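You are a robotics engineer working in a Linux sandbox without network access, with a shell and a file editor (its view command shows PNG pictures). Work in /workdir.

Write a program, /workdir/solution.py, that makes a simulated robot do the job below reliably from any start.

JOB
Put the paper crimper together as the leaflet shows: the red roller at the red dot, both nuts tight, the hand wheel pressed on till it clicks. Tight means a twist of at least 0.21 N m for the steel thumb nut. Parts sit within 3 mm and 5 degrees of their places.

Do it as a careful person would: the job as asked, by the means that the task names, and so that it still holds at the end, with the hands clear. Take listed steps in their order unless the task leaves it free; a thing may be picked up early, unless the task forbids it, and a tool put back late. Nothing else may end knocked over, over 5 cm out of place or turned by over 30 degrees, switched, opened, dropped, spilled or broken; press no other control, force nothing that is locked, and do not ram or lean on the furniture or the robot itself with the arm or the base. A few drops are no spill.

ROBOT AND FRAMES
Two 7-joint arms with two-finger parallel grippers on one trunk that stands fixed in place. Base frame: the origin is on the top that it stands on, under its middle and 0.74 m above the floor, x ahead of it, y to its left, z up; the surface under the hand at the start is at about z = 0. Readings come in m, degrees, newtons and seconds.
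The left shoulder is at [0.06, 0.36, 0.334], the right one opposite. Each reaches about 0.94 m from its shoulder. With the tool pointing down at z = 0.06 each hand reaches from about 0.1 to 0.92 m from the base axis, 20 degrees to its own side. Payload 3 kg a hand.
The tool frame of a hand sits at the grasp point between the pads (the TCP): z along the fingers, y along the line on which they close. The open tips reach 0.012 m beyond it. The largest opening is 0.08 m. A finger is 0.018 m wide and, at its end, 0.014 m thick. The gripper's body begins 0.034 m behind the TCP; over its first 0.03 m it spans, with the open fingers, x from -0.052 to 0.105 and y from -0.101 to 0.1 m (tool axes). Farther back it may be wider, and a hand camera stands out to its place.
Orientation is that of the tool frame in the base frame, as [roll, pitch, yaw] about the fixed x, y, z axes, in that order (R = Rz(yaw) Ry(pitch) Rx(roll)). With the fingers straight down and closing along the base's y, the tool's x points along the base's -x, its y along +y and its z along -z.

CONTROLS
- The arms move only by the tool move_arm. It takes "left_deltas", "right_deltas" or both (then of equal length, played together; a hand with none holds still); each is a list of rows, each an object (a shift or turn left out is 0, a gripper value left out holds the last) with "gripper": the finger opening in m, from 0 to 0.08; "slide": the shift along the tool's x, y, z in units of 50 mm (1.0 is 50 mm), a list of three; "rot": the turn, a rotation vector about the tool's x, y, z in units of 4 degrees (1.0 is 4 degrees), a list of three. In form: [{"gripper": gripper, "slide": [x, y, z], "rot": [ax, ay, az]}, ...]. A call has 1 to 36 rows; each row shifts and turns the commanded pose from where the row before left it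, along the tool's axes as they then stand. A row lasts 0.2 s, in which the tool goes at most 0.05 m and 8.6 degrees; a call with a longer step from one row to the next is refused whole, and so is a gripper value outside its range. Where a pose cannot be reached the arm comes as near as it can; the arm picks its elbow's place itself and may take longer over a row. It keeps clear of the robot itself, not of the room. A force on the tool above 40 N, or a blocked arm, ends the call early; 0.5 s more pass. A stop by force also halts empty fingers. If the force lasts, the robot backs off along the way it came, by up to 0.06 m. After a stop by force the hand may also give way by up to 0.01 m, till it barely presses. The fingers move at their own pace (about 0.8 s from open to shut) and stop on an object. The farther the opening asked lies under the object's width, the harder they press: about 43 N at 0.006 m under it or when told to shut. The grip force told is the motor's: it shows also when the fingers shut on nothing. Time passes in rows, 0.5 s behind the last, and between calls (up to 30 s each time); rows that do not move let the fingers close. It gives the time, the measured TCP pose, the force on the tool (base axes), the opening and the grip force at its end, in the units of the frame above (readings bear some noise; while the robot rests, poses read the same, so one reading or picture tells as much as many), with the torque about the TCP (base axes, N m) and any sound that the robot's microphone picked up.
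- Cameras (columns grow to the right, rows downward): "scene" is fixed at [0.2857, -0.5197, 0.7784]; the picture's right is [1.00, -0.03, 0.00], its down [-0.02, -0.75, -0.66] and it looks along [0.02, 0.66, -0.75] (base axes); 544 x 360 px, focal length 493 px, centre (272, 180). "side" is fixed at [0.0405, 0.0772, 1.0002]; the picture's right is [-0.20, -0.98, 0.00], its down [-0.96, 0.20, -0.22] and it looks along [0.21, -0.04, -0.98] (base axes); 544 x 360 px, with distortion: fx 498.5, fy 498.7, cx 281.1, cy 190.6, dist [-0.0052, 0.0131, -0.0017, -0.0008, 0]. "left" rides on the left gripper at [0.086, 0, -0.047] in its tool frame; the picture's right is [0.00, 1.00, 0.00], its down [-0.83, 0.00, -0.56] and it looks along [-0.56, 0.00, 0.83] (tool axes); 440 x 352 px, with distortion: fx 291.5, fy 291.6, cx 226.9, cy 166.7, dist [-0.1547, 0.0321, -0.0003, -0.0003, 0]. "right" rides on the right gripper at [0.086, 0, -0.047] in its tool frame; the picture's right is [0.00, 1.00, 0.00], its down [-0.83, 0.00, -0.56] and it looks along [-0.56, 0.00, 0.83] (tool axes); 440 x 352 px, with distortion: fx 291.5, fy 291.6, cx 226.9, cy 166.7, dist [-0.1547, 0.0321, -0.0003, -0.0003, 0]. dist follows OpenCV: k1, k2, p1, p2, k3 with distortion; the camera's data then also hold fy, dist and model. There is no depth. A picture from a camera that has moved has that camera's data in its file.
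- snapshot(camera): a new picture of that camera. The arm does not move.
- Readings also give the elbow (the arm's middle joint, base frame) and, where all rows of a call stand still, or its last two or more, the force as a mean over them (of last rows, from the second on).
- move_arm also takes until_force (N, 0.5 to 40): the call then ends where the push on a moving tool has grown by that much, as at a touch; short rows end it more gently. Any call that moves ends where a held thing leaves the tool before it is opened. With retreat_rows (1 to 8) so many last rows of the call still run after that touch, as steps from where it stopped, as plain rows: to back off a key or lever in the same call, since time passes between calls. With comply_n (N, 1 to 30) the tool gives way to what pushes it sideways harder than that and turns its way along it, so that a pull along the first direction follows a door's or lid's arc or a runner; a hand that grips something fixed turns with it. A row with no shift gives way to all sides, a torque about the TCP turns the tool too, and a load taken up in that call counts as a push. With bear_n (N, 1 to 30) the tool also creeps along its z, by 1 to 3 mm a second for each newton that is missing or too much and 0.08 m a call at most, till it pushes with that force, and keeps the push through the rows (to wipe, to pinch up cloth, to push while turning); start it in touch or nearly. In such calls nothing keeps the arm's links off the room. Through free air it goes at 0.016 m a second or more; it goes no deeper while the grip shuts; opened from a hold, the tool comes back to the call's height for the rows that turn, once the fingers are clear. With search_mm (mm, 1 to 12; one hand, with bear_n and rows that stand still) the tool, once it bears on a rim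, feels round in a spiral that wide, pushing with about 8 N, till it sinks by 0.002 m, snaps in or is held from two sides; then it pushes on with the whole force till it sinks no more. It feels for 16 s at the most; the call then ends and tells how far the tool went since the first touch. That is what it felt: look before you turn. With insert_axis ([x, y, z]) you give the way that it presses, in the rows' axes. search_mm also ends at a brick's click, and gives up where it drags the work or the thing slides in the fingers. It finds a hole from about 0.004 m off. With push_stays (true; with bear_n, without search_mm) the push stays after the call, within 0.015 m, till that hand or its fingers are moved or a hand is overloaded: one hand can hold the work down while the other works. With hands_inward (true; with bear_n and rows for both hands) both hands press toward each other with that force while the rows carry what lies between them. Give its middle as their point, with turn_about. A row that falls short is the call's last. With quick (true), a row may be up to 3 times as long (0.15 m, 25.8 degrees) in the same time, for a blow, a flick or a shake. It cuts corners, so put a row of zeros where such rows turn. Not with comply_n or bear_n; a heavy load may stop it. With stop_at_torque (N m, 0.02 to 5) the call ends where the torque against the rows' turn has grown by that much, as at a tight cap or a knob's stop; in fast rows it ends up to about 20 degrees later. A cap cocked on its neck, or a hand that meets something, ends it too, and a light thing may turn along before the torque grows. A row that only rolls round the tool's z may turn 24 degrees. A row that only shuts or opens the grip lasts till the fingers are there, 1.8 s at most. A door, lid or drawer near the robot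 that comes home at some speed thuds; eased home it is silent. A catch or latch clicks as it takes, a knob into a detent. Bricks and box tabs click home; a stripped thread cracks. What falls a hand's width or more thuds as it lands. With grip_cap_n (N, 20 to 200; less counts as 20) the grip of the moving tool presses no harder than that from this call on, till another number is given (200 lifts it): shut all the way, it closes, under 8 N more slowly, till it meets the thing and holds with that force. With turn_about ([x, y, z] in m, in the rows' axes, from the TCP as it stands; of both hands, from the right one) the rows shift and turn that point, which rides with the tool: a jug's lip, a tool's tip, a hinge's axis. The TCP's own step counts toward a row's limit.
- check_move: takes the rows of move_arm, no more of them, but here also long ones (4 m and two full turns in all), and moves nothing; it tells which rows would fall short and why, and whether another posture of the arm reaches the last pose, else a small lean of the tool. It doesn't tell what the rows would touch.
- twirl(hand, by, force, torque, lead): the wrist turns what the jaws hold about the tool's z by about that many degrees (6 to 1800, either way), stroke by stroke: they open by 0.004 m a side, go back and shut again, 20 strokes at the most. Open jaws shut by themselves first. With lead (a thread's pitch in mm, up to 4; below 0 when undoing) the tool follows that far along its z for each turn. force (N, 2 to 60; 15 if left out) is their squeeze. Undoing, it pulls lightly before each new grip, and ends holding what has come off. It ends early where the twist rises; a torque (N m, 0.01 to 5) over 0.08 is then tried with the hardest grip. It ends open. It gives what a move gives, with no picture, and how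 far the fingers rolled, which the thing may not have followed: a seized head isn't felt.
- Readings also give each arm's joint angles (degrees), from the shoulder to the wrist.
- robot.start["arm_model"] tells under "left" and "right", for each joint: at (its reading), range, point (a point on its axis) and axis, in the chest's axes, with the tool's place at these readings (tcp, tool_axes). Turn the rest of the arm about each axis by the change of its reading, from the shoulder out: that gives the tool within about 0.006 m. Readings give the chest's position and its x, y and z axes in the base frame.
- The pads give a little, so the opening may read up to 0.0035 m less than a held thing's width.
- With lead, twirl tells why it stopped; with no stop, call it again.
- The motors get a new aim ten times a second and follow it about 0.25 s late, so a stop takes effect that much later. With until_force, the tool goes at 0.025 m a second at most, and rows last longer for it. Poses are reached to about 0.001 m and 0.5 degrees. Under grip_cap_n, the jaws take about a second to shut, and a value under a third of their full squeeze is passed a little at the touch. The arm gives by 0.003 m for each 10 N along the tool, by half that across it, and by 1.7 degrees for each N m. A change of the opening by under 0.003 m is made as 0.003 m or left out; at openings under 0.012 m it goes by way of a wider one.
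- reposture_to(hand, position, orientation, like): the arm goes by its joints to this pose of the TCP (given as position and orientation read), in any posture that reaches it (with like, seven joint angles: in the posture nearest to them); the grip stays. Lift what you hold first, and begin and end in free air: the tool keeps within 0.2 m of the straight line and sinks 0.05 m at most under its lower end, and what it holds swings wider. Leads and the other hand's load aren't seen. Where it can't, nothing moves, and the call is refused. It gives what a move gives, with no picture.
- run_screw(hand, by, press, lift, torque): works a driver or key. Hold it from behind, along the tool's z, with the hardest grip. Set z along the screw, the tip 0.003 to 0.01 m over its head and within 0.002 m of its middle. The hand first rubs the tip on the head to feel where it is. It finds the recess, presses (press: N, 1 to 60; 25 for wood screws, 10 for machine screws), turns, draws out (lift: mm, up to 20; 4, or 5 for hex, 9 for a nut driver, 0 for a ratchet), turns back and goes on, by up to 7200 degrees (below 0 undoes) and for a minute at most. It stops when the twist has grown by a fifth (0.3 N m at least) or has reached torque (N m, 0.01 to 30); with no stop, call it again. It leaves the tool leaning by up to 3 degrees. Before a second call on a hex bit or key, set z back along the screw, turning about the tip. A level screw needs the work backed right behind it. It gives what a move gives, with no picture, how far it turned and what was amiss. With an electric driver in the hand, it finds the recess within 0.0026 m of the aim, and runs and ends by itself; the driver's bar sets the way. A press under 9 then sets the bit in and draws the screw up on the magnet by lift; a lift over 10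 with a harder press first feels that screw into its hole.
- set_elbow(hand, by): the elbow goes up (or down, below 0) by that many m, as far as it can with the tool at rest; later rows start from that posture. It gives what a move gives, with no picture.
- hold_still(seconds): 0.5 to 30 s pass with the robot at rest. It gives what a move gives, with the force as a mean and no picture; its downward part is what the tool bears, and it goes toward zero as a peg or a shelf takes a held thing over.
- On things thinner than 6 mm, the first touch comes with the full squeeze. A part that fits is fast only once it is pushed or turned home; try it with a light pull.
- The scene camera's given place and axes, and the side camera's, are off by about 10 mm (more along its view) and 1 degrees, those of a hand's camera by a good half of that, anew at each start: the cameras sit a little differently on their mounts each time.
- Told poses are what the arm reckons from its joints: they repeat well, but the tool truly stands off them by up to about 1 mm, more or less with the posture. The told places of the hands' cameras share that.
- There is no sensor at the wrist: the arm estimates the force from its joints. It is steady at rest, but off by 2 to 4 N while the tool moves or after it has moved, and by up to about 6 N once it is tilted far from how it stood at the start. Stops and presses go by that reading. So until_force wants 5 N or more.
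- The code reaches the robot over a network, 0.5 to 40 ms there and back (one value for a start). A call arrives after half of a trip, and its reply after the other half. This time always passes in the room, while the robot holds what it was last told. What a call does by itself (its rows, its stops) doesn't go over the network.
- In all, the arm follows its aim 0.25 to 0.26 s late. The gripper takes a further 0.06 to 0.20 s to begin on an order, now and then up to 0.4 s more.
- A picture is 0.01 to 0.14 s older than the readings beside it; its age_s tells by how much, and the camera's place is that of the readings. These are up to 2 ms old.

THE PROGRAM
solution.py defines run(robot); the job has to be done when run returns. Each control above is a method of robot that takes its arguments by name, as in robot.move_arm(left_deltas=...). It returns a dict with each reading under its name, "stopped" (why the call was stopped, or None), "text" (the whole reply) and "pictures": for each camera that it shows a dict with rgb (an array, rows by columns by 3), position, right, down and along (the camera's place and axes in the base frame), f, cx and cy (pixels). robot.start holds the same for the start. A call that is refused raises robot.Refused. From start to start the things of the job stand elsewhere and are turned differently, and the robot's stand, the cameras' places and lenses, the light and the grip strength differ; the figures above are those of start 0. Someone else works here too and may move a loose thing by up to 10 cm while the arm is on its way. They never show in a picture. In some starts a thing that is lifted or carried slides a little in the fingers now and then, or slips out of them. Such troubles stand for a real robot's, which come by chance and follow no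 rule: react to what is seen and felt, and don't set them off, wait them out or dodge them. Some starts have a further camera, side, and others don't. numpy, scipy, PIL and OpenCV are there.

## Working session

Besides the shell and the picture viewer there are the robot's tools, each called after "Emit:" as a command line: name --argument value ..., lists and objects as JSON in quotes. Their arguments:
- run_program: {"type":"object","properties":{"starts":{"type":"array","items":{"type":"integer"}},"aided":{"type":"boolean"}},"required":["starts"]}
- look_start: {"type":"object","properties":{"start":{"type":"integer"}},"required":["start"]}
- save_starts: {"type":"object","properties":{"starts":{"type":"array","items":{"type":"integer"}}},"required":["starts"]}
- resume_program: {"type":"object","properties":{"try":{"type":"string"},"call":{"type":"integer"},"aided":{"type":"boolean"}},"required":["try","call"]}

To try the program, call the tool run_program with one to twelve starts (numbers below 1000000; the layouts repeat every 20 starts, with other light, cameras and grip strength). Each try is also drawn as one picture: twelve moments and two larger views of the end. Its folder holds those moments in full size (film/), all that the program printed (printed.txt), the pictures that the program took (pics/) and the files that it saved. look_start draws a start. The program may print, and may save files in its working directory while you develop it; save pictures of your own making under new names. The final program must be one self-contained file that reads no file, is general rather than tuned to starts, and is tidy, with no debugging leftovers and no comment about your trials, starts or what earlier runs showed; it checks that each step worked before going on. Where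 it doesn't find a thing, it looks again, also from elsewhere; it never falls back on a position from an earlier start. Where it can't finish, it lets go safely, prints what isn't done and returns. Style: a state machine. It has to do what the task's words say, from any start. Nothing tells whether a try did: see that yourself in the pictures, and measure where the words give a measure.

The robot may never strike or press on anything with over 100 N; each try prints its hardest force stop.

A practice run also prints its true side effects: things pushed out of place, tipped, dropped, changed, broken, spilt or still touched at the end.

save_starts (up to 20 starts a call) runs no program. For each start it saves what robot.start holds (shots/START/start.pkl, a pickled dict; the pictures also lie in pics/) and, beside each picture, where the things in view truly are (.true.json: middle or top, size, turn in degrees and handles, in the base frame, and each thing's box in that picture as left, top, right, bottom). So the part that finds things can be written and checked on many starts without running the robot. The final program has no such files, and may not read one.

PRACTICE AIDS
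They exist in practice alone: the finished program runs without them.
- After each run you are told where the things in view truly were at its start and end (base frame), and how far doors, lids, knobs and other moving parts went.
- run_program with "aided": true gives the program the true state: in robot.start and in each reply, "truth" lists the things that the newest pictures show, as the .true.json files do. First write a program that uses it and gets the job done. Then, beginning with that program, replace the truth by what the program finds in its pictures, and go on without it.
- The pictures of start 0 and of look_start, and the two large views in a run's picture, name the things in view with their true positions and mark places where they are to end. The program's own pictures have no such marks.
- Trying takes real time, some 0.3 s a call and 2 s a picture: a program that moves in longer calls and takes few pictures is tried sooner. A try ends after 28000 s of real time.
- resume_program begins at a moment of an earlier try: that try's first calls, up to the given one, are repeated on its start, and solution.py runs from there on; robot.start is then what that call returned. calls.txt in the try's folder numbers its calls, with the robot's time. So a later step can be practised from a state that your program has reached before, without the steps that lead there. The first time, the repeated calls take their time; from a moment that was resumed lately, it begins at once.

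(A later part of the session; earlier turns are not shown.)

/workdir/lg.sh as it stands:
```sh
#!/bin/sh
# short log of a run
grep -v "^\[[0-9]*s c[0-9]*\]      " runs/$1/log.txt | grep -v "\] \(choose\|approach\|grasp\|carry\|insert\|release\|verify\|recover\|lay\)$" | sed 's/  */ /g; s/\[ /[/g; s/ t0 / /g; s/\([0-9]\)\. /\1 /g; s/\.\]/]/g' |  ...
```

```bash
cd /workdir; cat rl.py; cat src/15_shapes.py | sed -n 95,195p; cat src/10_view.py | sed -n 1,147p
```

```text
from k import *
import pickle,glob,time
np.set_printoptions(precision=1,suppress=True,linewidth=200)
SHAPES={s.name:s for s in (BASE,PLATE,BLOCK,LEAFLET,BUSH,NUT,WHEEL,SLEEVE,DRIVE,IDLER,PEG)}
TN={BUSH:'brass bush',NUT:'steel thumb nut',WHEEL:'hand wheel',SLEEVE:'spacer sleeve',DRIVE:'drive roller',IDLER:'idle roller',PLATE:'bearing plate',BLOCK:'parts block'}
def rdir(r): return sorted(glob.glob(f'/workdir/runs/{r}*'))[0]
def desc(t): return f"{t.shape.name}{t.pose.p*1e3} t{t.tilt:.0f} s{t.score:.2f}"
def views(r):
    raw=pickle.load(open(rdir(r)+'/views.pkl','rb')); M={}
    for x in raw[::-1]:
        if x['hand'] not in M: m=M[x['hand']]=Mount(); m.correct(x['err']); m.grey=x['grey']
    for h,m in M.items():
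        if m.grey is None:
            st=pickle.load(open(rdir(r)+'/states.pkl','rb'))[-1]['mounts'][h]; m.correct(st[0]); m.grey=st[1]
    out=[]
    for x in raw:
        v=View(x['pic'],M[x['hand']],Pose(x['p'],x['R']),x['w']); v.tag,v.n,v.truth,v.hand=x['tag'],x['n'],x['truth'],x['hand']
        v.things=[Thing(SHAPES[n],Pose(p,R),f) for n,p,R,f in x['things']]
        v.held=x['held'] and Thing(SHAPES[x['held'][0]],v.tool@Pose(*x['held'][1:])); out.append(v)
    return out
def true_of(t,truth):
    c=[x for x in (truth or []) if x['name']==TN.get(t.shape)]
    return min(c,key=lambda x:np.linalg.norm(x['centre']-t.pose.p)) if c else None
class R_: pass
def job(i=0):
    r=R_(); r.start=pickle.load(open(f'/workdir/shots/{i}/start.pkl','rb')); return Job(r)
def state(r,n):
    st=[s for s in pickle.load(open(rdir(r)+'/states.pkl','rb')) if s['n']==n][0]; j=job()
    b=j.bench; b.things=[Thing(SHAPES[n],Pose(p,R),f,s,i) for n,p,R,f,s,i in st['things']]; b.base=b.things[0]
    b.clutter,b.walls,b.dot_seen=st['clutter'],st['walls'],st['dot']; j.arm=getattr(j,st['arm'])
    b.backdrop=Surroundings([t for t in b.things if t.shape is LEAFLET][0].skin,b.walls)
    for a in (j.left,j.right): a.failed=[Pose(*x) for x in st['failed'][a.name]]
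    return j
def pdesc(e):
    if e is None: return 'NONE'
    p=e.plan; yp=lambda s:f"y{bearing(np.cross(Z,s.tool.R[:,1])*-1):.0f} p{math.degrees(math.asin(np.clip(-s.tool.R[2,0],-1,1))):.0f} c{s.cost:.1f}"
    return f"{p.arm.name[0]} {desc(p.thing)[:-6]} -> {e.seat and (e.seat.label,e.seat.x) or f'table{p.put.thing.p*1e3} t{angle_between(p.put.thing.axis,Z):.0f}'} cost {p.cost:.1f} | {yp(p.pick)} | {yp(p.put)}"
def topview(b,label=''):
    S=700; im=np.full((int(.78*S),int(1.0*S),3),235,np.uint8); px=lambda p:np.c_[(0.64-p[:,1])*S,(0.73-p[:,0])*S].astype(int)
    C={BUSH:(0,170,220),NUT:(130,130,130),WHEEL:(0,0,0),SLEEVE:(60,60,60),DRIVE:(0,0,220),IDLER:(200,150,100),PLATE:(0,200,0),BASE:(0,110,0),BLOCK:(110,160,200),LEAFLET:(220,200,200),PEG:(0,0,0)}
    for t in sorted(b.things,key=lambda t:t.top if t.shape is not BASE else .018):
        for part in t.shape.body: cv2.fillConvexPoly(im,cv2.convexHull(px(t.pose.place(part))),C[t.shape])
        if t.shape.is_round and not upright(t): cv2.putText(im,'%.0f'%t.tilt,tuple(px(t.pose.p[None])[0]+[8,0]),0,.4,(255,0,0))
    for u in px(b.clutter): cv2.circle(im,tuple(u),2,(255,0,255),-1)
    cv2.circle(im,tuple(px(np.zeros((1,3)))[0]),int(.085*S),(0,0,0),1); x=int((.64-b.walls[1])*S); cv2.line(im,(x,0),(x,999),(0,0,0))
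    cv2.putText(im,label,(10,20),0,.6,(0,0,0)); return im
                    lines.append(segment((*foot, bottom), (*foot, top), 2 * MM))
        return tuple(np.vstack(column) for column in zip(*lines))

    def holds(self, points):
        """Which of the points lie inside this shape."""
        inside = ((points[:, None] > self.boxes[:, 0]) & (points[:, None] < self.boxes[:, 1])).all(2).any(1)
        xs, ys, zs = points.T
        for x, y, radius in self.holes:
            inside &= np.hypot(xs - x, ys - y) > radius
        for x, y, bottom, top, radius in self.rounds:
            inside |= (np.hypot(xs - x, ys - y) < radius) & (bottom < zs) & (zs < top)
        return inside

    def hides(self, points, eye, grow):
        """Which of the points lie behind this shape, seen from eye."""
        ray = eye - points
        ray[np.abs(ray) < 1e-9] = 1e-9
        hidden = np.zeros(len(points), bool)
        for x, y, bottom, top, radius in self.rounds:
            u, v = points[:, 0] - x, points[:, 1] - y
            a = ray[:, 0] ** 2 + ray[:, 1] ** 2
            middle = -(u * ray[:, 0] + v * ray[:, 1]) / a
            spread = np.sqrt(np.maximum(middle ** 2 - (u * u + v * v - (radius + grow) ** 2) / a, 0))
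            ends = np.sort((np.array([[bottom - grow], [top + grow]]) - points[:, 2]) / ray[:, 2], 0)
            hidden |= np.maximum(np.maximum(ends[0], middle - spread), 0) < np.minimum(ends[1], middle + spread)
        for low, high in self.boxes:
            a, b = (low - grow - points) / ray, (high + grow - points) / ray
            hidden |= np.maximum(np.minimum(a, b).max(1), 0) < np.maximum(a, b).min(1)
        return hidden


def lathe(name, cue, steps, bores=(0, 0), tilts=(0,), roughness=0.0):
    """A round part from its steps (length, radius), from the foot up, about its middle; all lengths in mm."""
    levels = np.cumsum([0] + [length for length, _ in steps]) * MM
    levels -= levels[-1] / 2
    rounds = np.array([(0, 0, levels[i], levels[i + 1], radius * MM) for i, (_, radius) in enumerate(steps)])
    lines = [circle(0, 0, z, radius) for _, _, bottom, top, radius in rounds for z in (bottom, top)]
    lines += [circle(0, 0, z, bore * MM) for z, bore in zip(levels[[0, -1]], bores) if bore]
    return Shape(name, cue, rounds, np.zeros((0, 2, 3)), lines, tilts, True, roughness * MM)


def slab(name, cue, size, corner, holes, rounds=(), boxes=()):
    """A flat part from its size, the radius of its corners, its holes and what is added, in mm."""
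    half, holes = np.array(size) * MM / 2, tuple(np.array(holes) * MM)
    lines = rim(half[0], half[1], half[2], corner * MM) + rim(half[0], half[1], -half[2], corner * MM)
    lines += [circle(x, y, half[2], radius) for x, y, radius in holes]
    return Shape(name, cue, np.array(rounds).reshape(-1, 5) * MM,
                 np.array([(-half, half), *np.array(boxes).reshape(-1, 2, 3) * MM]), lines, holes=holes)


# The base's x runs from the red roller's hole to the other one.
BASE = slab("base", "green", (168, 64, 18), 4, [(-15.5, 0, 7.1), (15.5, 0, 7.1)],
            rounds=[(x, 0, 9, 115, 4) for x in (-66, 66)], boxes=[((-106, -11, -9), (106, 11, -5))])
PLATE = slab("plate", "green", (164, 40, 10), 9, [(-66, 0, 4.9), (-15.5, 0, 7.1), (15.5, 0, 7.1), (66, 0, 4.9)])
BLOCK = slab("parts block", "wood", (110, 110, 26), 5, [(x, y, 6.5) for x in (-31, 31) for y in (-31, 31)])
LEAFLET = slab("leaflet", "paper", (328, 420, 2), 0, [])
BUSH = lathe("bush", "brass", [(7, 5.9), (9, 10.4)], (4.4, 4.4), (0, 180, 90, 57))
NUT = lathe("nut", "grey", [(7.5, 8.2), (10.5, 13.7)], (4.5, 4.5), (0, 180, 90, 54), roughness=1.0)
BRASS_NUT = replace(NUT, name="brass nut", cue="brass", tilts=(0,))
WHEEL = lathe("hand wheel", "dark", [(15, 11), (12, 25)], (4.2, 0), (0, 180, 90, 47), roughness=1.2)
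SLEEVE = lathe("sleeve", "dark", [(80, 8.8)], (4.5, 4.5), (0, 90))
DRIVE = lathe("red roller", "red", [(20, 4), (70, 15), (34, 4)], tilts=(0, 90, 180), roughness=1.0)
IDLER = lathe("idle roller", "grey", [(20, 4), (70, 15), (20, 4)], tilts=(0, 90), roughness=1.0)
SHAFT = 20 * MM         # how far a roller's shaft goes into a hole
PEG = lathe("peg", "grey", [(18, 4)])
KIT = {PLATE: 1, DRIVE: 1, SLEEVE: 2, WHEEL: 1, IDLER: 1, BUSH: 4, NUT: 2}


@dataclass(eq=False)
class Thing:
    shape: Shape
    pose: Pose
    fixed: bool = False
    score: float = 0.0
    inspected: bool = False

    @property
    def believed(self):
        return self.inspected or self.score > BELIEVED

    @property
    def skin(self):
        return self.pose.place(self.shape.skin)

    @property
    def tilt(self):
        return angle_between(self.pose.axis, Z)

    @property
    def foot(self):
        return self.skin[:, 2].min()

    @property
    def top(self):
        return self.skin[:, 2].max()


def resting(shape, place, floor, tilt=0.0, yaw=0.0):
    """The shape lying on a floor with its middle over place and its top leaning toward yaw."""
    R = about(Z, yaw) @ about(Y, tilt)
    return Thing(shape, Pose(np.array([place[0], place[1], floor - (shape.skin @ R[2]).min()]), R))


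# ---------------------------------------------------------------- pictures

@cache
def finger_boxes(opening):
    """The two fingers as boxes (low corner, high corner) in the tool frame."""
    half = opening / 2
    boxes = []
    for side in (1, -1):
        for inner, outer, wide, near, far in ((0.0, 0.015, 0.009, 0.012, -0.008),
                                              (0.004, 0.022, 0.010, -0.008, -0.018),
                                              (0.009, 0.028, 0.011, -0.018, -0.034)):
            ys = sorted((side * (half + inner), side * (half + outer)))
            boxes.append(((-wide, ys[0], far), (wide, ys[1], near)))
    return np.array(boxes)


def box_corners(box):
    return np.array(list(itertools.product(*zip(*box))))


def sample(image, uv):
    """The picture's values at the places uv, whatever the shape of that array."""
    if not uv.size:
        return np.zeros(uv.shape[:-1] + image.shape[2:])
    places = uv.reshape(-1, uv.shape[-2], 2).astype(np.float32)
    values = cv2.remap(image, places, None, cv2.INTER_LINEAR, borderMode=cv2.BORDER_CONSTANT)
    return values.reshape(uv.shape[:-1] + image.shape[2:])


def ramp(values, low, high):
    return np.clip((values - low) / (high - low), 0.0, 1.0)


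class Mount:
    """What is learnt about a hand camera: how it truly sits, and how it sees grey."""

    def __init__(self):
        self.grey = None
        self.correct(np.zeros(6))

    def correct(self, error):
        self.error = error
        self.pose = Pose(error[:3], turn(error[3:]))


class View:
    """A picture of a hand camera, with the pose of that hand."""

    def __init__(self, picture, mount, tool, opening):
        axes = np.array([picture["right"], picture["down"], picture["along"]], float).T
        self.told = Pose(np.array(picture["position"], float), Rotation.from_matrix(axes).as_matrix())
        self.mount, self.tool = mount, tool
        self.focal = np.array([picture["f"], picture.get("fy", picture["f"])], float)
        self.centre = np.array([picture["cx"], picture["cy"]], float)
        self.lens = np.array(picture.get("dist", np.zeros(5)), float)
        self.rgb = np.asarray(picture["rgb"], np.float32)
        self.opening = opening
        self.cues = {}

    @property
    def eye(self):
        return self.told @ self.mount.pose

    def project(self, points):
        q = self.eye.local(points)
        x, y = (np.clip(q[..., i] / np.maximum(q[..., 2], 1e-3), -1.3, 1.3) for i in (0, 1))
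        k1, k2, p1, p2, k3 = self.lens
        r = x * x + y * y
        radial = 1 + r * (k1 + r * (k2 + r * k3))
        bent = np.stack([x * radial + 2 * p1 * x * y + p2 * (r + 2 * x * x),
                         y * radial + p1 * (r + 2 * y * y) + 2 * p2 * x * y], -1)
        return self.centre + self.focal * bent

    def slopes(self, points):
        """The points' places in the picture, and how these move per metre along x, y and z."""
        uv = self.project(points[:, None] + 1e-4 * np.eye(4, 3, -1))
        return uv[:, 0], (uv[:, 1:] - uv[:, :1]) / 1e-4

    @cached_property
    def open(self):
        """1 where the picture shows the room, 0 on the fingers and at the border."""
        mask = np.zeros(self.rgb.shape[:2], np.uint8)
        mask[3:-3, 3:-3] = 1
        grow = np.array([[-1.0], [1.0]]) * (0.7 * MM if self.mount.error.any() else 6 * MM)
        for box in finger_boxes(self.opening):
            outline = cv2.convexHull(self.project(self.tool.place(box_corners(box + grow))).astype(np.int32))
            cv2.fillConvexPoly(mask, outline, 0)
        return mask.astype(np.float32)

    def open_without(self, things, grow=2):
        """As open, and 0 on the things too, with a border of that many pixels."""
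        mask = self.open.copy()
        for thing in things:
            for part in thing.shape.body:
                points = thing.pose.place(part)
                if len(part) == 8 and thing.shape.size > 0.2:
                    points = thing.skin[::7]
                points = points[self.eye.local(points)[:, 2] > 0.02]
                if len(points) > 2:
                    outline = cv2.convexHull(self.project(points).round().astype(np.int32))
                    cv2.fillConvexPoly(mask, outline, 0)
                    cv2.polylines(mask, [outline], True, 0, 2 * grow)
        return mask

    def shows(self, points):
        return sample(self.open, self.project(points)) > 0.9

    def table_colour(self):
        """The median colour of the work area, most of which is bare table."""
        places = np.array(list(itertools.product(np.arange(*AREA[0], 0.01), np.arange(*AREA[1], 0.01), [0.0])))
        return np.median(sample(self.rgb, self.project(places))[self.shows(places)], axis=0)

    @cached_property
    def image(self):
        """The picture, scaled so that the table is about 1 in all three colours."""
        return cv2.GaussianBlur(self.rgb, (0, 0), 0.6) / self.mount.grey.astype(np.float32)

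    @cached_property
    def grain(self):
        """Per pixel: the edge's doubled direction as a vector, of length near 1 at a clear edge."""
        dx, dy = (cv2.Scharr(self.image, cv2.CV_32F, i, 1 - i) / 32 for i in (1, 0))
        xx, yy, xy = (dx * dx).mean(2), (dy * dy).mean(2), (dx * dy).mean(2)
        return np.dstack([xx - yy, 2 * xy]) / (xx + yy + FAINT ** 2)[..., None]

    def edginess(self, spread):
        return cv2.GaussianBlur(np.linalg.norm(self.grain, axis=2), (0, 0), spread)

    def cue(self, name):
        """A map from 0 to 1 of how much each pixel looks like the named material."""
        if name not in self.cues:
            r, g, b = cv2.split(self.image + np.float32(0.03))
            warmth, yellowness = (r - b) / r, (g - b) / np.maximum(r - b, 0.05)
            self.cues[name] = {
                "green": lambda: ramp((g - r) / g, 0.06, 0.16) * ramp((g - b) / g, 0.0, 0.06),
                "red": lambda: ramp((r - g) / r, 0.2, 0.4) * ramp(yellowness, 0.3, 0.15),
                "wood": lambda: ramp(warmth, 0.2, 0.35) * ramp(yellowness, 0.25, 0.35) * ramp(yellowness, 0.66, 0.58),
                "lit brass": lambda: ramp(warmth, 0.25, 0.5) * ramp(yellowness, 0.57, 0.65),
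                "shaded brass": lambda: ramp(warmth, 0.6, 0.7) * ramp(yellowness, 0.3, 0.4),
                "brass": lambda: ndimage.grey_closing(np.maximum(self.cue("lit brass"), self.cue("shaded brass")), 5),
                "dark": lambda: ramp(cv2.max(r, g), 0.8, 0.55),
                "busy": lambda: ramp(self.edginess(4.0), 0.15, 0.4),
                "grey": lambda: ramp((np.maximum(r, g) - np.minimum(r, b)) / g, 0.35, 0.2) * ramp(g, 0.4, 0.6),
                "grey edges": lambda: self.cue("grey") * ramp(self.edginess(2.0), 0.1, 0.6),
            }[name]().astype(np.float32)
        return self.cues[name]
```

View /workdir/v/a.png

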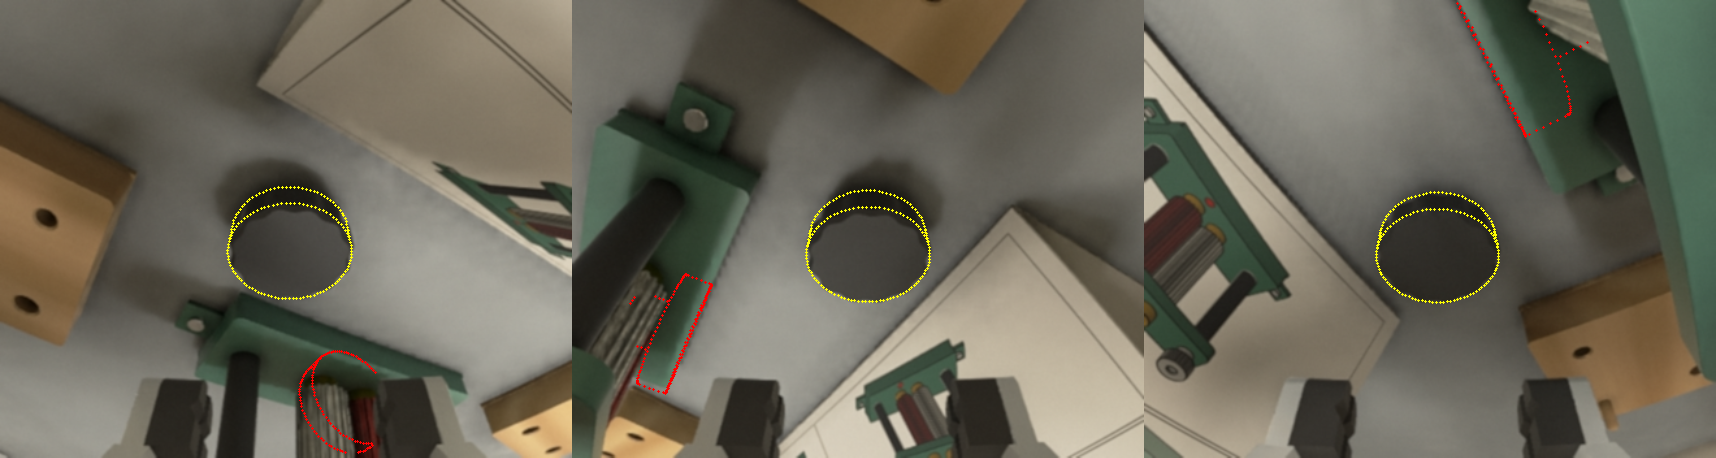

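```bash
cd /workdir; cat t6.py; echo ------; cat t40.py; echo -----; cat ed.py; cat build.sh; cat dry2.py; ls runs | tr '\n' ' '
```

```text
from data import *
import time,sys
np.set_printoptions(precision=0,suppress=True,linewidth=200)
cal=pickle.load(open('cal.pkl','rb')); N={'base':BASE,'plate':PLATE,'parts block':BLOCK}
SH={'brass bush':BUSH,'steel thumb nut':NUT,'hand wheel':WHEEL,'spacer sleeve':SLEEVE,'drive roller':DRIVE,'idle roller':IDLER,'paper crimper leaflet':LEAFLET,'bearing plate':PLATE}
for i in map(int,sys.argv[1:]):
    vs,m,tr=load(i); sv=[v for v in vs if v.tag=='survey']; t0=time.time()
    for h in m: m[h].correct(cal[i,h][0])
    T=[Thing(N[n],Pose(p,R)) for n,p,R in cal[i,'right'][1] if n!='plate']
    T.append(find_leaflet(sv,T[0],T)); wall=find_wall(sv,T)
    for shape,n in KIT.items():
        T+=find_parts(sv,shape,T,n)
    cl=find_clutter(sv,T)
    lf=[x for x in tr if x['name']=='paper crimper leaflet'][0]
    s=f"{i} t{time.time()-t0:.0f} wall {wall*1e3:.0f} dot {find_dot(sv,T[0],T)} {bearing(T[0].pose.R[:,0]):.0f} cl {len(cl)} lyaw {bearing(T[3].pose.R[:,0])-90-lf['yaw']:.1f}|"
    used=[]
    for t in T[3:]:
        c=[x for x in tr if SH.get(x['name']) is t.shape]; x=min(c,key=lambda x:np.linalg.norm(x['centre']-t.pose.p)); e=(t.pose.p-x['centre'])*1e3; used.append(x)
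        bad=np.abs(e).max()>(5 if t.shape is LEAFLET else 2.2) or abs(t.tilt-x['tilt'])>2 and t.shape is not LEAFLET
        s+=f" {t.shape.name[:2]}{t.score*100:.0f}"+(f" !!{t.pose.p*1e3} e{e} t{t.tilt:.0f}/{x['tilt']}" if bad else '')
    s+=' MISSING '+str([(x['name'],x['centre']) for x in tr if x['name'] in SH and x not in used])
    print(s.replace(' MISSING []',''),flush=True)
    pickle.dump(([(t.shape.name,t.pose.p,t.pose.R) for t in T],wall,cl),open(f'v/found{i}.pkl','wb'))
------
from rl import *; import sys
for a in sys.argv[1:]:
    r,n=a.split(':'); j=state(r,int(n)); b=j.bench
    for step in range(3):
        t0=time.time(); e=next_errand(b,b.open_seats(),j.arms()); print(a,'%.0fs'%(time.time()-t0),pdesc(e),flush=True)
        if not e or e.seat: break
        t=e.plan.thing; t.pose=settled(t.shape,e.plan.put.thing).pose; j.arm=e.plan.arm
-----
def sub(f,a,b,n=1):
    f='/workdir/src/'+[x for x in __import__('os').listdir('/workdir/src') if x.startswith(f)][0]
    s=open(f).read(); assert s.count(a)==n,(f,a,s.count(a)); open(f,'w').write(s.replace(a,b))
def between(f,a,b,new):
    f='/workdir/src/'+[x for x in __import__('os').listdir('/workdir/src') if x.startswith(f)][0]
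    s=open(f).read(); assert s.count(a)==1,(f,a,s.count(a)); i=s.index(a); k=s.index(b,i+len(a)); open(f,'w').write(s[:i]+new+s[k:])
#!/bin/sh
cd /workdir; cat src/*.py > k.py; cp k.py solution.py
for f in "$@"; do cat $f >> solution.py; done
python -m py_compile solution.py && echo built
from dry import *
for a in sys.argv[2:]:
    r,_,n=a.partition(':'); n=int(n) if n else pickle.load(open(rdir(r)+'/states.pkl','rb'))[0]['n']
    print('==',a,flush=True); dry(state(r,n),sys.argv[1]=='v')
002_start7 003_start0 004_start0 005_start7 006_start12 007_start8 008_start8 009_start0 009_start1 010_start6 011_start0 011_start1 011_start11 011_start12 011_start13 011_start15 011_start16 011_start17 011_start2 011_start4 011_start7 011_start9 012_start18 013_start18 014_start18 015_start18 016_start18 017_start18 018_start18 019_start18 020_start18 021_start18 022_start18 023_start8 024_start8 025_start10 025_start14 025_start18 025_start19 025_start3 025_start5 026_start1 026_start13 027_start1 027_start13 028_start1 029_start13 029_start18 029_start6 029_start8 030_start1 031_start11 031_start12 031_start15 031_start9 032_start17 032_start6 032_start7 032_start9 033_start18 034_start0 034_start14 034_start3 034_start6 034_start7 034_start9 035_start14 035_start2 035_start3 035_start4 035_start5 035_start7 036_start3 037_start4 038_start10 038_start14 038_start16 038_start19 038_start3 038_start4 039_start19 039_start26 039_start28 039_start29 039_start33 039_start38 040_start26 041_start46 041_start49 041_start51 041_start52 041_start55 041_start57 042_start57 
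```

```bash
cd /workdir; ./lg.sh 041_start55 200 | grep -n "screw" | head; ./lg.sh 041_start55 200 | tail -48
```

```text
95:[857s c513] screw
96:[887s c518] screw
97:[915s c522] screw
98:[948s c526] screw
138:[1147s c703] screw
139:[1171s c708] screw
140:[1197s c712] screw
141:[1230s c716] screw
[1295s c733] twist 0.20
[1299s c736] twist 0.15
[1303s c739] twist 0.03
[1308s c742] twist 0.23
[1313s c745] twist 0.25
[1317s c748] twist 0.16
[1321s c751] twist 0.00
[1321s c751] tighten
[1329s c755] twist 0.04
[1334s c758] twist 0.14
[1338s c761] twist 0.16
[1343s c764] twist 0.08
[1348s c767] twist -0.08
[1352s c770] twist 0.09
[1357s c773] twist 0.33
[1358s c774] SETBACK the right hand did not arrive (it fell short)
[1359s c776] survey
[1372s c796] seating 0.36 nut[407.9 191.8 124.3] s1.00 9
[1372s c796] walls [753 583] dot True base [408 125.8 9 ] 90.0 hand wheel[569.9 -49.5 13.5] s0.49; nut[407.5 191.7 117 ] s0.58
[1373s c796] PLAN 0s right nut[407.5 191.7 117 ] s0.58 -> ('thumb nut', 66) cost 0.5 hold [0 0 6.5] | yaw-0 pit-0 o41 c0.3 | yaw-0 pit-0 o41 c0.0
[1377s c802] err [-0.2 1 0 ]
[1381s c806] SETBACK the right hand did not arrive (stopped in row 7 (right hand): the held thing left the tool; the commanded pose is now the measured one)
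[1381s c808] survey
[1392s c828] seating 0.38 nut[407.9 191.8 124.3] s1.00 9
[1392s c828] walls [753 583] dot True base [408 125.8 9 ] 90.0 hand wheel[570 -49.5 13.5] s0.49; nut[407.9 191.8 124.3] s0.38
[1392s c828] PLAN 0s right nut[407.9 191.8 124.3] s0.38 -> ('thumb nut', 66) cost 0.3 hold [0 0 6.5] | yaw-0 pit-0 o41 c0.0 | yaw-0 pit-0 o41 c0.0
[1392s c828] inspect
[1411s c838] walls [753 583] dot True base [408 125.8 9 ] 90.0 hand wheel[570 -49.5 13.5] s0.49; nut[435.3 116 29.8] t94 s0.32
[1416s c838] SETBACK there is no way to bring the thumb nut to its place
[1416s c838] survey
[1429s c858] seating 0.36 nut[407.9 191.8 124.3] s1.00 9
[1429s c858] walls [753 583] dot True base [408 125.8 9 ] 90.0 hand wheel[570 -49.5 13.5] s0.49; nut[435.4 116.5 29.8] t94 s0.32
[1434s c858] SETBACK there is no way to bring the thumb nut to its place
[1434s c858] survey
[1445s c878] seating 0.34 nut[407.9 191.8 124.3] s1.00 9
[1445s c878] walls [753 583] dot True base [408 125.8 9 ] 90.0 hand wheel[569.9 -49.5 13.5] s0.49; nut[435 116.6 29.8] t94 s0.32
[1451s c878] SETBACK there is no way to bring the thumb nut to its place
[1451s c878] survey
[1462s c898] seating 0.38 nut[407.9 191.8 124.3] s1.00 9
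[1462s c898] walls [753 583] dot True base [408 125.8 9 ] 90.0 hand wheel[569.9 -49.3 13.5] s0.49; nut[435 116.6 29.8] t94 s0.32
[1466s c898] SETBACK there is no way to bring the thumb nut to its place
[1466s c898] survey
[1478s c918] seating 0.34 nut[407.9 191.8 124.3] s1.00 9
[1478s c918] walls [753 583] dot True base [408 125.8 9 ] 90.0 hand wheel[569.9 -49.3 13.5] s0.49; nut[435.1 117.3 29.8] t94 s0.32
[1482s c918] SETBACK there is no way to bring the thumb nut to its place
[1482s c918] give_up
[1482s c918] finish
[1485s c919] END cpu 281
```

```bash
cd /workdir; cat tw.sh; for r in runs/038* runs/039* runs/040* runs/041*; do echo -n "$(basename $r): "; grep -E "twist -?[0-9]|\] (screw|tighten|verify)$|SETBACK" $r/log.txt | sed -n '/screw/,$p' | sed 's/.*\] *//; s/twist //; s/screw/S/; s/tighten/T/; s/verify/|/; s/SETBACK.*/SB/; s/^0\././' | tr '\n' ' '; grep -o "finger_force[^,]*" $r/log.txt | head -1; echo; done
```

```text
#!/bin/sh
for r in "$@"; do echo -n "$r: "; grep -E "twist [-0-9]|twirl|\] tighten|crack" runs/$r/log.txt | sed -E 's/^\[[0-9]*s c[0-9]*\] *//; s/twirl . .*\}(.*)/T\1/; s/the twist at the wrist rose to the torque asked for/STOP/; s/twist //; s/tighten/|/; s/ +/ /g' | cut -c1-40 | tr '\n' ' '; echo; done
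038_start10: S S S S T .06 .02 .30 .25 .10 .00 .32 | S S S S T .19 .18 .10 -0.01 .24 .20 .11 -0.02 .31 .16 T .25 .02 -0.03 .20 .20 .09 .06 .13 .28 | | 
038_start14: S S S S T .10 .18 .29 .21 .14 .08 .27 | S S S S T .31 .31 | SB SB | 
038_start16: S S S S T .12 .35 .22 .13 .05 .23 .29 | SB S S S S T .03 .09 .21 -0.03 -0.09 .31 .21 .18 .05 .17 T .41 | | 
038_start19: 
038_start3: S S S S T .35 .42 | S S S S T -0.18 .26 .65 | | 
038_start4: S S S S T .31 .45 | S S S S T .10 .20 .25 .44 .18 .23 .06 .09 .40 | | 
039_start19: S S S S T .31 .32 | S S S S T .25 .00 .20 .51 .33 | | 
039_start26: 
039_start28: S S S S T .34 .37 | SB SB S S S S T .16 .22 -0.05 .44 .29 | | 
039_start29: S S S S T .06 .06 .36 .46 | SB S S S S T .34 .19 .28 | | 
039_start33: S S S S T .23 -0.02 .16 .34 .13 .07 .08 .28 | S S S S T .24 .25 .08 .02 .32 .14 .09 .00 .21 .20 T .19 .04 .01 .25 .15 .08 .00 -0.05 .28 | | 
039_start38: S S S S T .22 .21 .22 .00 .35 .19 .10 .05 .20 .23 T .24 .12 -0.05 .14 .28 | S S S S T .35 .24 .08 .09 -0.17 .28 | SB SB SB | SB SB SB | 
040_start26: 
041_start46: S S S S T .14 -0.02 .24 .39 .29 | SB S S S S T .19 .06 .21 .36 .32 | | 
041_start49: S S S S T .05 -0.01 .39 .22 .13 .09 .07 .34 | S S S S T .19 .10 -0.03 .35 .25 .12 .18 .13 .42 | | 
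041_start51: S S S S T .25 .38 .14 .09 .28 | S S S S T .21 .04 .25 .43 .32 | SB SB | 
041_start52: S S S S T .22 .13 .04 .42 .35 | S S S S T .30 .37 | | 
041_start55: S S S S T .23 .12 .02 .09 .24 .18 .12 -0.09 .39 .22 T .22 .09 -0.02 .30 | SB SB S S S S T .13 .04 .41 .20 .15 .03 .23 .25 .16 .00 T .04 .14 .16 .08 -0.08 .09 .33 SB SB SB SB SB SB SB 
041_start57: S S S S T .09 .00 .25 .27 .17 .25 .03 .26 | S S S S T .01 .29 .18 .12 -0.03 .31 SB SB SB SB SB SB SB SB SB 
```

```bash
cd /workdir; sed -n '/c703\] screw/,/c733\]/p' runs/041_start55/log.txt | cut -c1-200
```

```text
[1147s c703] screw
[1147s c704]      move_ r [408.2 192.2 131.1] w41.2 F [1.6, -0.1, 1.2]    
[1170s c705]      twirl r [407.9 191.5 127.4] w42.5 F [1.2, -0.6, -1.3] {'torque': 0.294}   720.0
[1170s c706]      move_ r [407.8 191.5 127.4] w42.5 F [1.4, -0.5, -1.2]    
[1171s c707]      move_ r [408.  191.4 127.4] w42.5 F [0.9, -0.9, -1.2]    
[1171s c708]      move_ r [408.  190.9 129.5] w42.5 F [1.7, -0.1, -0.3]    
[1171s c708] screw
[1196s c709]      twirl r [407.4 191.4 126.4] w42.5 F [0.3, -1.9, 0.3] {'torque': 0.294}   720.0
[1196s c710]      move_ r [407.4 191.4 126.4] w42.5 F [0.4, -2.0, 0.3]    
[1197s c711]      move_ r [407.4 191.3 126.3] w42.5 F [0.4, -1.9, 0.5]    
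[1197s c712]      move_ r [407.3 191.4 126.3] w42.5 F [1.9, -2.0, 0.9]    
[1197s c712] screw
[1229s c713]      twirl r [407.7 191.4 123.4] w42.5 F [2.5, -0.4, 0.0] {'torque': 0.294}   720.0
[1229s c714]      move_ r [407.7 191.4 123.4] w42.5 F [2.5, -0.1, 0.0]    
[1229s c715]      move_ r [407.7 191.4 123.4] w42.5 F [2.4, -0.5, 0.0]    
[1230s c716]      move_ r [407.5 191.6 123.9] w42.5 F [1.4, 0.0, 0.2]    
[1230s c716] screw
[1277s c717]      twirl r [407.8 191.3 123.5] w42.5 F [0.9, 0.0, -0.2] {'torque': 0.294}   360.0
[1277s c718]      move_ r [407.8 191.3 123.6] w42.5 F [0.8, 0.3, -0.1]    
[1278s c719]      move_ r [407.4 191.9 123.6] w42.5 F [2.6, -0.2, 1.9]    
[1279s c720]      move_ r [407.6 190.3 123.9] w42.5 F [0.6, -2.0, 0.9]    
[1279s c720] tighten
[1280s c721]      move_ r [407.3 190.3 123.8] w42.5 F [0.4, -0.6, 0.0]    
[1281s c722]      move_ r [407.1 190.9 124. ] w27.3 F [0.0, 1.5, 0.1]    
[1282s c723]      move_ r [406.9 190.9 123.9] w27.3 F [-2.4, 2.8, -0.1]    
[1283s c724]      move_ r [406.9 190.9 123.9] w41.2 F [1.2, -0.9, 0.1]    
[1283s c724]   twist 0.13
[1284s c725]      move_ r [406.8 190.9 123.9] w27.3 F [1.4, -0.1, 0.1]    
[1286s c726]      move_ r [407.  191.1 123.9] w26.7 F [-2.5, 2.9, 0.5]    
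[1287s c727]      move_ r [407.  191.1 123.8] w41.8 F [1.4, -1.3, 0.5]    
[1287s c727]   twist 0.04
[1288s c728]      move_ r [407.  191.1 123.8] w26.7 F [1.7, -1.2, 0.6]    
[1290s c729]      move_ r [407.3 191.2 123.8] w26.7 F [-2.2, 6.2, 0.6]    
[1291s c730]      move_ r [407.3 191.2 123.8] w41.8 F [1.0, -1.2, 0.7]    
[1291s c730]   twist 0.41
[1292s c731]      move_ r [407.3 191.3 123.8] w26.7 F [0.3, -3.2, 2.2]    
[1294s c732]      move_ r [406.8 191.2 123.8] w27.3 F [-2.1, 7.0, 0.9]    
[1295s c733]      move_ r [406.8 191.3 123.8] w41.2 F [2.0, -0.3, 0.7]    
```

View /workdir/v/a.png

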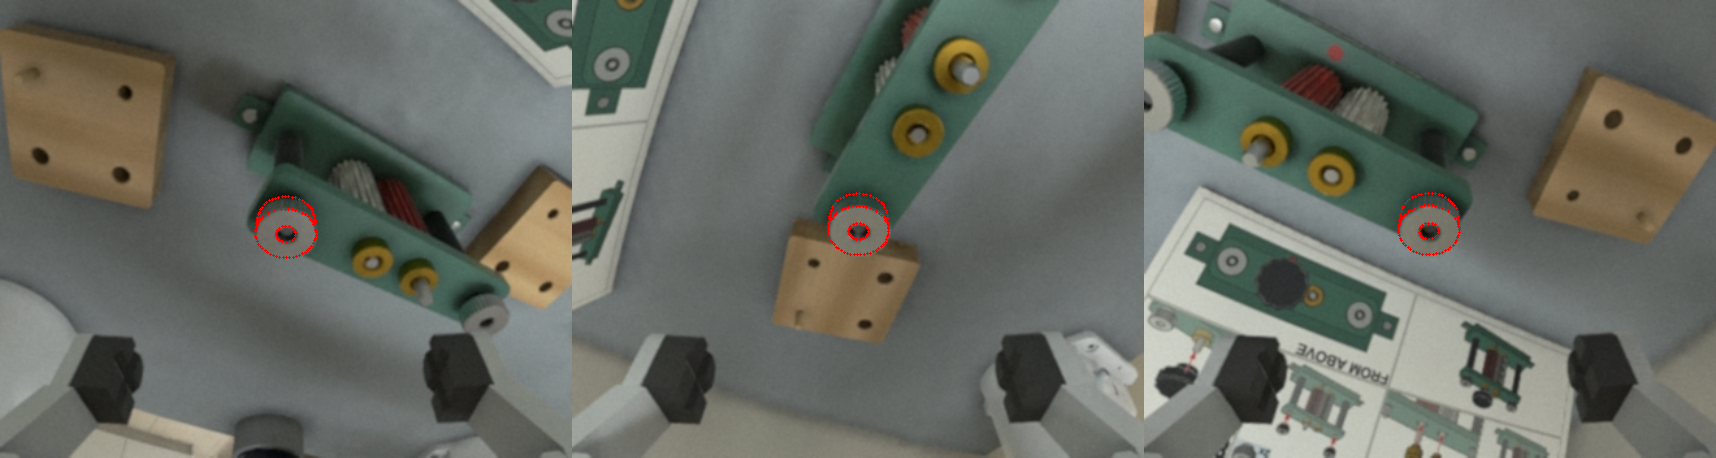

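```bash
cd /workdir; sed -n '/c548\]   PLAN/,/c566\]/p' runs/041_start51/log.txt | cut -c1-220; cat src/50_room.py
```

```text
[1044s c548]   PLAN 3s left hand wheel[427.8  93.   43. ] t90 s0.50 -> table[270.  -80.   15.8] t14 cost 6.3 hold [ 8.9  0.  15.7] | yaw0 pit-44 o65 c1.9 | yaw-135 pit32 o65 c2.4
[1044s c548] approach
[1049s c550]      move_ l [485.  145.3 187.2] w41.1 F [-0.4, 1.4, -2.6]    
[1050s c551]      repos l [445.   93.2 189.9] w41.1 F [-1.1, -0.4, -2.3]    
[1051s c552]      move_ l [444.9  93.1 189.7] w65.1 F [-1.4, 0.2, -1.7]    
[1053s c555]      move_ l [445.   93.5  97.9] w65.1 F [-0.1, 1.1, 1.0] {'until_force': 15}   
[1053s c556]   err [-66.9 -67.5  29. ]
[1053s c556] grasp
[1054s c557]      move_ l [443.5  91.8  83.1] w65.1 F [0.0, 1.8, 1.0]    
[1055s c558]      move_ l [443.   92.3  48.7] w65.1 F [-2.2, 0.0, -0.3] {'until_force': 10}   
[1055s c559]      move_ l [443.   92.3  48.7] w0.0 F [-2.3, 0.1, 0.0]    
[1055s c559]   SETBACK the fingers did not get the hand wheel
[1055s c559] recover
[1056s c560]      move_ l [443.   92.3  48.6] w64.5 F [-2.2, 0.1, -0.1]    
[1056s c561]      move_ l [443.   91.9  88.2] w64.5 F [0.6, 1.5, -0.8]    
[1056s c561] survey
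[1058s c563]      move_ l [443.1  92.8 100.1] w64.5 F [-0.5, -0.8, -0.1]  row 2 (left hand): the force on the tool passed its limit at 46 N (the readings are from after the   
[1058s c563]   SETBACK the left hand did not arrive (stopped in row 2 (left hand): the force on the tool passed its limit at 46 N (the readings are from after the stop); the commanded pose is now the measured one)
[1058s c563] recover
[1059s c564]      move_ l [442.9  92.8  99.9] w64.5 F [-1.0, -0.7, 0.2]    
[1061s c565]      move_ l [443.   92.2 140. ] w64.5 F [-0.6, 0.9, 0.1]    
[1061s c565] survey
[1061s c567]      move_ l [443.1  92.3 189.9] w64.5 F [-0.1, -0.6, -1.2]    
[1062s c568]      repos l [339.9 360.2 315.1] w64.5 F [-0.9, 0.1, -0.1]    
[1063s c569]      move_ l [340.  360.3 315.1] w79.5 F [-0.7, 0.0, -0.3]    
[1063s c570]      move_ l [340.  360.3 315. ] w79.5 F [-0.7, -0.2, -0.2]    
[1064s c572]      move_ l [340.  169.5 313.8] w79.5 F [0.0, 0.3, -0.5]    
[1066s c574]      move_ l [399.9 329.2 315.8] w79.5 F [-2.1, 1.0, 1.0]    
[1067s c576]      move_ l [460.5 330.4 315. ] w79.5 F [-1.4, 2.2, -1.9]    
[1069s c578]      move_ l [459.8 150.  314.5] w79.5 F [-0.6, 0.3, -0.6]    
[1092s c579]   walls [742.8 533. ] dot True base [408.2  74.8   9. ] 89.9 hand wheel[493.2 161.2  13.5] t0 s0.54
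[1092s c579] choose
[1092s c579]   PLAN 0s left hand wheel[493.2 161.2  13.5] t0 s0.54 -> ('hand wheel', -15.5) cost 1.7 hold [ 0.   0.  10.5] | yaw-140 pit-0 o65 c1.5 | yaw-0 pit-0 o65 c0.0
[1092s c579] inspect
[1098s c580]      repos l [507.8 169.4 187.2] w79.5 F [-1.2, 2.6, 0.7]    
[1100s c582]      move_ l [506.9 168.8 107.5] w79.5 F [-1.0, 1.2, 1.5] {'until_force': 15}   
[1101s c585]      move_ l [506.4 168.9 186.2] w79.5 F [-0.9, 0.4, 0.0]    
[1101s c586]      repos l [481.2 182.  186.8] w79.5 F [0.9, 0.2, -2.7]    
[1102s c588]      move_ l [481.6 181.9 147.2] w79.5 F [-1.4, 0.5, 0.3] {'until_force': 15}   
[1103s c591]      move_ l [481.2 181.9 187.1] w79.5 F [-1.9, 2.7, -2.0]    
[1104s c592]      repos l [479.1 153.6 186.6] w79.5 F [-0.5, 2.1, -1.9]    
[1106s c594]      move_ l [479.2 152.7 107.5] w79.5 F [-3.2, 0.8, -0.7] {'until_force': 15}   
[1120s c595]   walls [742.8 533. ] dot True base [408.2  74.8   9. ] 89.9 hand wheel[493.3 160.6  13.5] t0 s0.44
[1120s c595] choose
[1120s c595]   PLAN 0s left hand wheel[493.3 160.6  13.5] t0 s0.44 -> ('hand wheel', -15.5) cost 1.3 hold [ 0.   0.  10.5] | yaw-140 pit-0 o65 c1.1 | yaw-0 pit-0 o65 c0.0
[1120s c595] approach
[1124s c597]      move_ l [479.2 153.1 186.9] w79.5 F [-2.6, 0.4, -0.9]    
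[1125s c598]      repos l [493.8 160.3 186.7] w79.5 F [-1.0, 0.0, -1.9]    
[1126s c599]      move_ l [493.8 160.3 186.7] w64.5 F [-0.9, -0.1, -1.9]    
[1128s c602]      move_ l [492.8 160.4  69.5] w64.5 F [-0.6, 1.5, 0.0] {'until_force': 15}   
[1129s c603]   err [ 0.5  0.7 -0.5]
[1129s c603] grasp
[1130s c604]      move_ l [493.7 160.8  41.7] w64.5 F [-0.7, 0.5, -0.1]    
[1130s c605]      move_ l [493.8 160.7  23.8] w64.5 F [-1.3, 2.5, 1.0] {'until_force': 10}   
[1131s c606]      move_ l [493.8 160.7  23.8] w50.6 F [-0.4, 1.9, 0.2]    
[1132s c607]      move_ l [493.7 160.8  47.7] w50.6 F [0.3, 0.0, -3.7]    
[1132s c607] carry
[1134s c609]      move_ l [493.5 161.6 199.3] w50.6 F [-1.1, 2.2, -1.9]    
[1136s c610]      repos l [407.9  59.4 198.6] w50.6 F [-2.1, 2.2, -0.5]    
[1136s c610] insert
[1137s c612]      move_ l [408.3  59.1 180.2] w50.6 F [-1.8, 1.4, 0.5] {'until_force': 15}   
[1138s c613]      move_ l [407.6  59.3 167.2] w50.6 F [-1.4, 1.8, -2.1]    
[1141s c614]      move_ l [407.8  59.4 144.1] w50.6 F [-1.5, 1.1, 0.6] {'until_force': 7} row 15 (left hand): the force on the tool changed by as much as was asked; the commanded pose now l  
[1141s c614]   over seat [-0.1  0.  -0.3]
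[1141s c614] press
[1143s c615]      move_ l [408.1  59.5 142.9] w50.6 F [-0.6, 1.0, 1.5] {'until_force': 20} row 8 (left hand): the force on the tool changed by as much as was asked; the commanded pose now li snap 
[1144s c616]      move_ l [408.   59.5 142.7] w64.6 F [-0.3, 0.6, 0.1]    
[1145s c617]      move_ l [407.7  59.7 187.4] w64.6 F [-0.8, 0.7, -1.3]    
[1145s c617] verify
[1145s c618]   seating 0.50 hand wheel[408.1  59.3 132.9] t0 s0.44 1
[1145s c618]   seating 0.50 hand wheel[408.1  59.3 132.9] t0 s1.00 1
[1145s c618]   true seat [-0.1 -0.3  0.1] 0
[1145s c618] choose
[1145s c618] finish
[1147s c619]      repos l [360.  330.2 619.9] w64.6 F [-0.4, 1.0, -2.1]    
[1147s c619] END cpu 228


# ---------------------------------------------------------------- keeping clear

HAND = MM * np.array([((-24, -103, -65), (24, 103, -34)), ((-33, -103, -110), (33, 103, -65)),
                      ((-25, -106, -145), (25, 100, -100)), ((-45, -45, -210), (45, 45, -100)),
                      ((-53, -17, -80), (-24, 17, -38)), ((20, -6, -100), (80, 6, -60)),
                      ((66, -14, -78), (108, 14, -40))], float)
HAND_CORNERS = np.vstack([box_corners(box) for box in HAND])
TIP_CORNERS = box_corners(finger_boxes(0.0)[0])
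STAND = np.array([(0, 0, 0.03, 0.075), (0, 0, 0.09, 0.085)] + [(0, 0, z, 0.03) for z in np.arange(0.18, 1.0, 0.04)])
OUTER_LINKS = 13
FAR = 20 * MM           # gaps are told up to this
VOXEL = 1.25 * MM


def box_gap(boxes, columns, radii=0.0):
    """The least distance between some boxes and some balls, whose middles are given as columns."""
    beyond = np.maximum(np.maximum(boxes[:, 0, :, None] - columns, columns - boxes[:, 1, :, None]), 0)
    return (np.sqrt((beyond * beyond).sum(1)) - radii).min(initial=1.0)


@cache
def hand_field():
    """The distances to the hand on a grid around it, with the grid's first corner."""
    low, high = HAND_CORNERS.min(0) - FAR - VOXEL, HAND_CORNERS.max(0) + FAR + 2 * VOXEL
    ticks = np.ix_(*(np.arange(a, b, VOXEL, np.float32) for a, b in zip(low, high)))
    squares = (sum(np.float32(tick - tick.clip(a, b)) ** 2 for tick, a, b in zip(ticks, *box)) for box in HAND)
    return np.sqrt(reduce(np.minimum, squares)), low


def ball_gap(balls, others):
    return (cdist(balls[:, :3], others[:, :3]) - balls[:, 3:] - others[:, 3]).min()


def hand_to_balls(tool, balls):
    return box_gap(HAND, tool.local(balls[:, :3]).T, balls[:, 3])


def shortfall(room, least, ample):
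    """A cost that is 0 with ample room, 3 with the least that will do, and endless below."""
    return math.inf if room < least else 3 * max(0.0, (ample - room) / (ample - least)) ** 2


def raised(tool, load, level):
    """The pose straight above tool at which hand and load are all above that level."""
    lowest = tool.place(np.vstack([HAND_CORNERS, TIP_CORNERS, load]))[:, 2].min()
    return tool.shifted(max(0.0, level - lowest) * Z)


class Surroundings:
    """All that an arm must keep clear of: the table, the walls, things and the rest of the robot.

    The backdrop is the part of it that never changes.
    """

    def __init__(self, points, walls, backdrop=None):
        self.points, self.walls = points, walls
        self.backdrop = backdrop or self
        self.patches, self.hints = {}, {}

    @cached_property
    def tree(self):
        return cKDTree(self.points, balanced_tree=False, compact_nodes=False)

    @cached_property
    def columns(self):
        return np.ascontiguousarray(self.points.T)

    def bounds_gap(self, points, radii=0.0):
        return min((points[:, 2] - radii).min(), ((self.walls - points[:, :2]).min(1) - radii).min())

    def patch(self, place, reach, thinning=1):
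        """As columns, the points within reach of a place, and some more."""
        key = (reach, thinning, *(round(value / 0.02) for value in place.tolist()))
        if key not in self.patches:
            points = self.points[::thinning]
            near = cdist([0.02 * np.array(key[2:])], points)[0] < reach + FAR + 0.018
            self.patches[key] = np.ascontiguousarray(points[near].T)
        return self.patches[key]

    def finger_gap(self, tool, opening):
        columns = self.patch(tool.p - 0.02 * tool.axis, round(opening / 2 + 0.04, 2))
        columns = tool.R.T @ columns - (tool.p @ tool.R)[:, None]
        return min(FAR, box_gap(finger_boxes(round(opening, 4)), columns.compress(abs(columns[0]) < 0.011 + FAR, 1)))

    def hand_gap(self, tool, thinning=1):
        distances, corner = hand_field()
        cells = tool.R.T / VOXEL @ self.patch(tool.p - 0.1 * tool.axis, 0.13, thinning)
        cells -= ((tool.p @ tool.R + corner) / VOXEL - 0.5)[:, None]
        gap = distances.take(np.ravel_multi_index(cells.astype(int), distances.shape, "clip")).min(initial=FAR)
        return gap if thinning > 1 else min(gap, self.bounds_gap(tool.place(HAND_CORNERS)))

    def overhang(self, tool, boxes, margin):
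        """Whether some boxes in a tool's frame would come within margin of anything as they rise straight up."""
        (x, y, z), up = self.columns, tool.R[2, :, None] + 1e-9
        for box in boxes + np.array([[-margin], [margin]]):
            middle, half = tool.place(box.mean(0)), np.abs(tool.R) @ (box[1] - box[0]) / 2
            over = (z > middle[2] - half[2]) & (abs(x - middle[0]) < half[0]) & (abs(y - middle[1]) < half[1])
            rises = (tool.local(self.points[over]).T - box[:, :, None]) / up
            if (rises.min(0).max(0, initial=5 * MM) < rises.max(0).min(0)).any():
                return True
        return False

    def load_gap(self, points):
        """The room around a thing that is carried."""
        return self.tree.query(points[::3], distance_upper_bound=0.05)[0].min(initial=1.0)

    def arm_gap(self, arm, q):
        """The room around an arm's links, and between that arm and the rest of the robot."""
        tool, balls = arm.chain.balls(q)
        links, own = balls[:OUTER_LINKS], balls[OUTER_LINKS:]
        twin = arm.twin.parked_balls
        to_robot = min(ball_gap(links, STAND), ball_gap(links, twin), hand_to_balls(tool, twin))
        return min((self.tree.query(links[:, :3], distance_upper_bound=0.1)[0] - links[:, 3]).min(),
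                   self.bounds_gap(links[:, :3], links[:, 3]), (to_robot - ROBOT_GAP) / 2,
                   ball_gap(links[:5], own), hand_to_balls(tool, own), hand_to_balls(tool, STAND) - 4 * MM)

    def posture(self, arm, tool, swivel, least=4 * MM):
        """The cost of a pose for an arm that has to rise from there, and its joint angles."""
        chain, q = arm.chain, arm.chain.posture(tool, swivel)
        if q is None or q[3] < STRETCHED or chain.room_to_limits(q) < 3:
            return math.inf, None
        rise = np.clip(TRAVEL_LEVEL + 2 * DRIVE.half - tool.p[2], 0.0, TRAVEL_LEVEL)
        shares = (0, 0.4, 0.7, 1) if q[3] > FOLDED else (0, 1)
        way = chain.follow(q, [tool.shifted(share * rise * Z) for share in shares], 1.5)
        if way is None:
            return math.inf, None
        strain = abs(swivel) / 150 + max(0, 60 - q[3]) / 40 + max(0, abs(q[6] - chain.middle[6]) - 100) / 80
        return (strain + shortfall(min(self.arm_gap(arm, step) for step in way), least, 30 * MM)
                + shortfall(min(map(chain.room_to_limits, way)), 1.5, 20)), q

    def hint(self, arm, tool):
        """A hopeful guess of that cost and the best swivel, the same for all poses near this one."""
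        key = (arm.name, *(round(value) for value in (tool.p / 0.025).tolist() + (tool.axis * 7).tolist()))
        hints = self.backdrop.hints
        if key not in hints:
            sample = Pose(0.025 * np.array(key[1:4]), swing(-Z, np.array(key[4:], float)) @ DOWN)
            hints[key] = (math.inf, 0)
            for swivel in SWIVELS:
                if abs(swivel) / 150 < hints[key][0]:
                    hints[key] = min(hints[key], (self.backdrop.posture(arm, sample, swivel, -8 * MM)[0], swivel))
        return hints[key]
```

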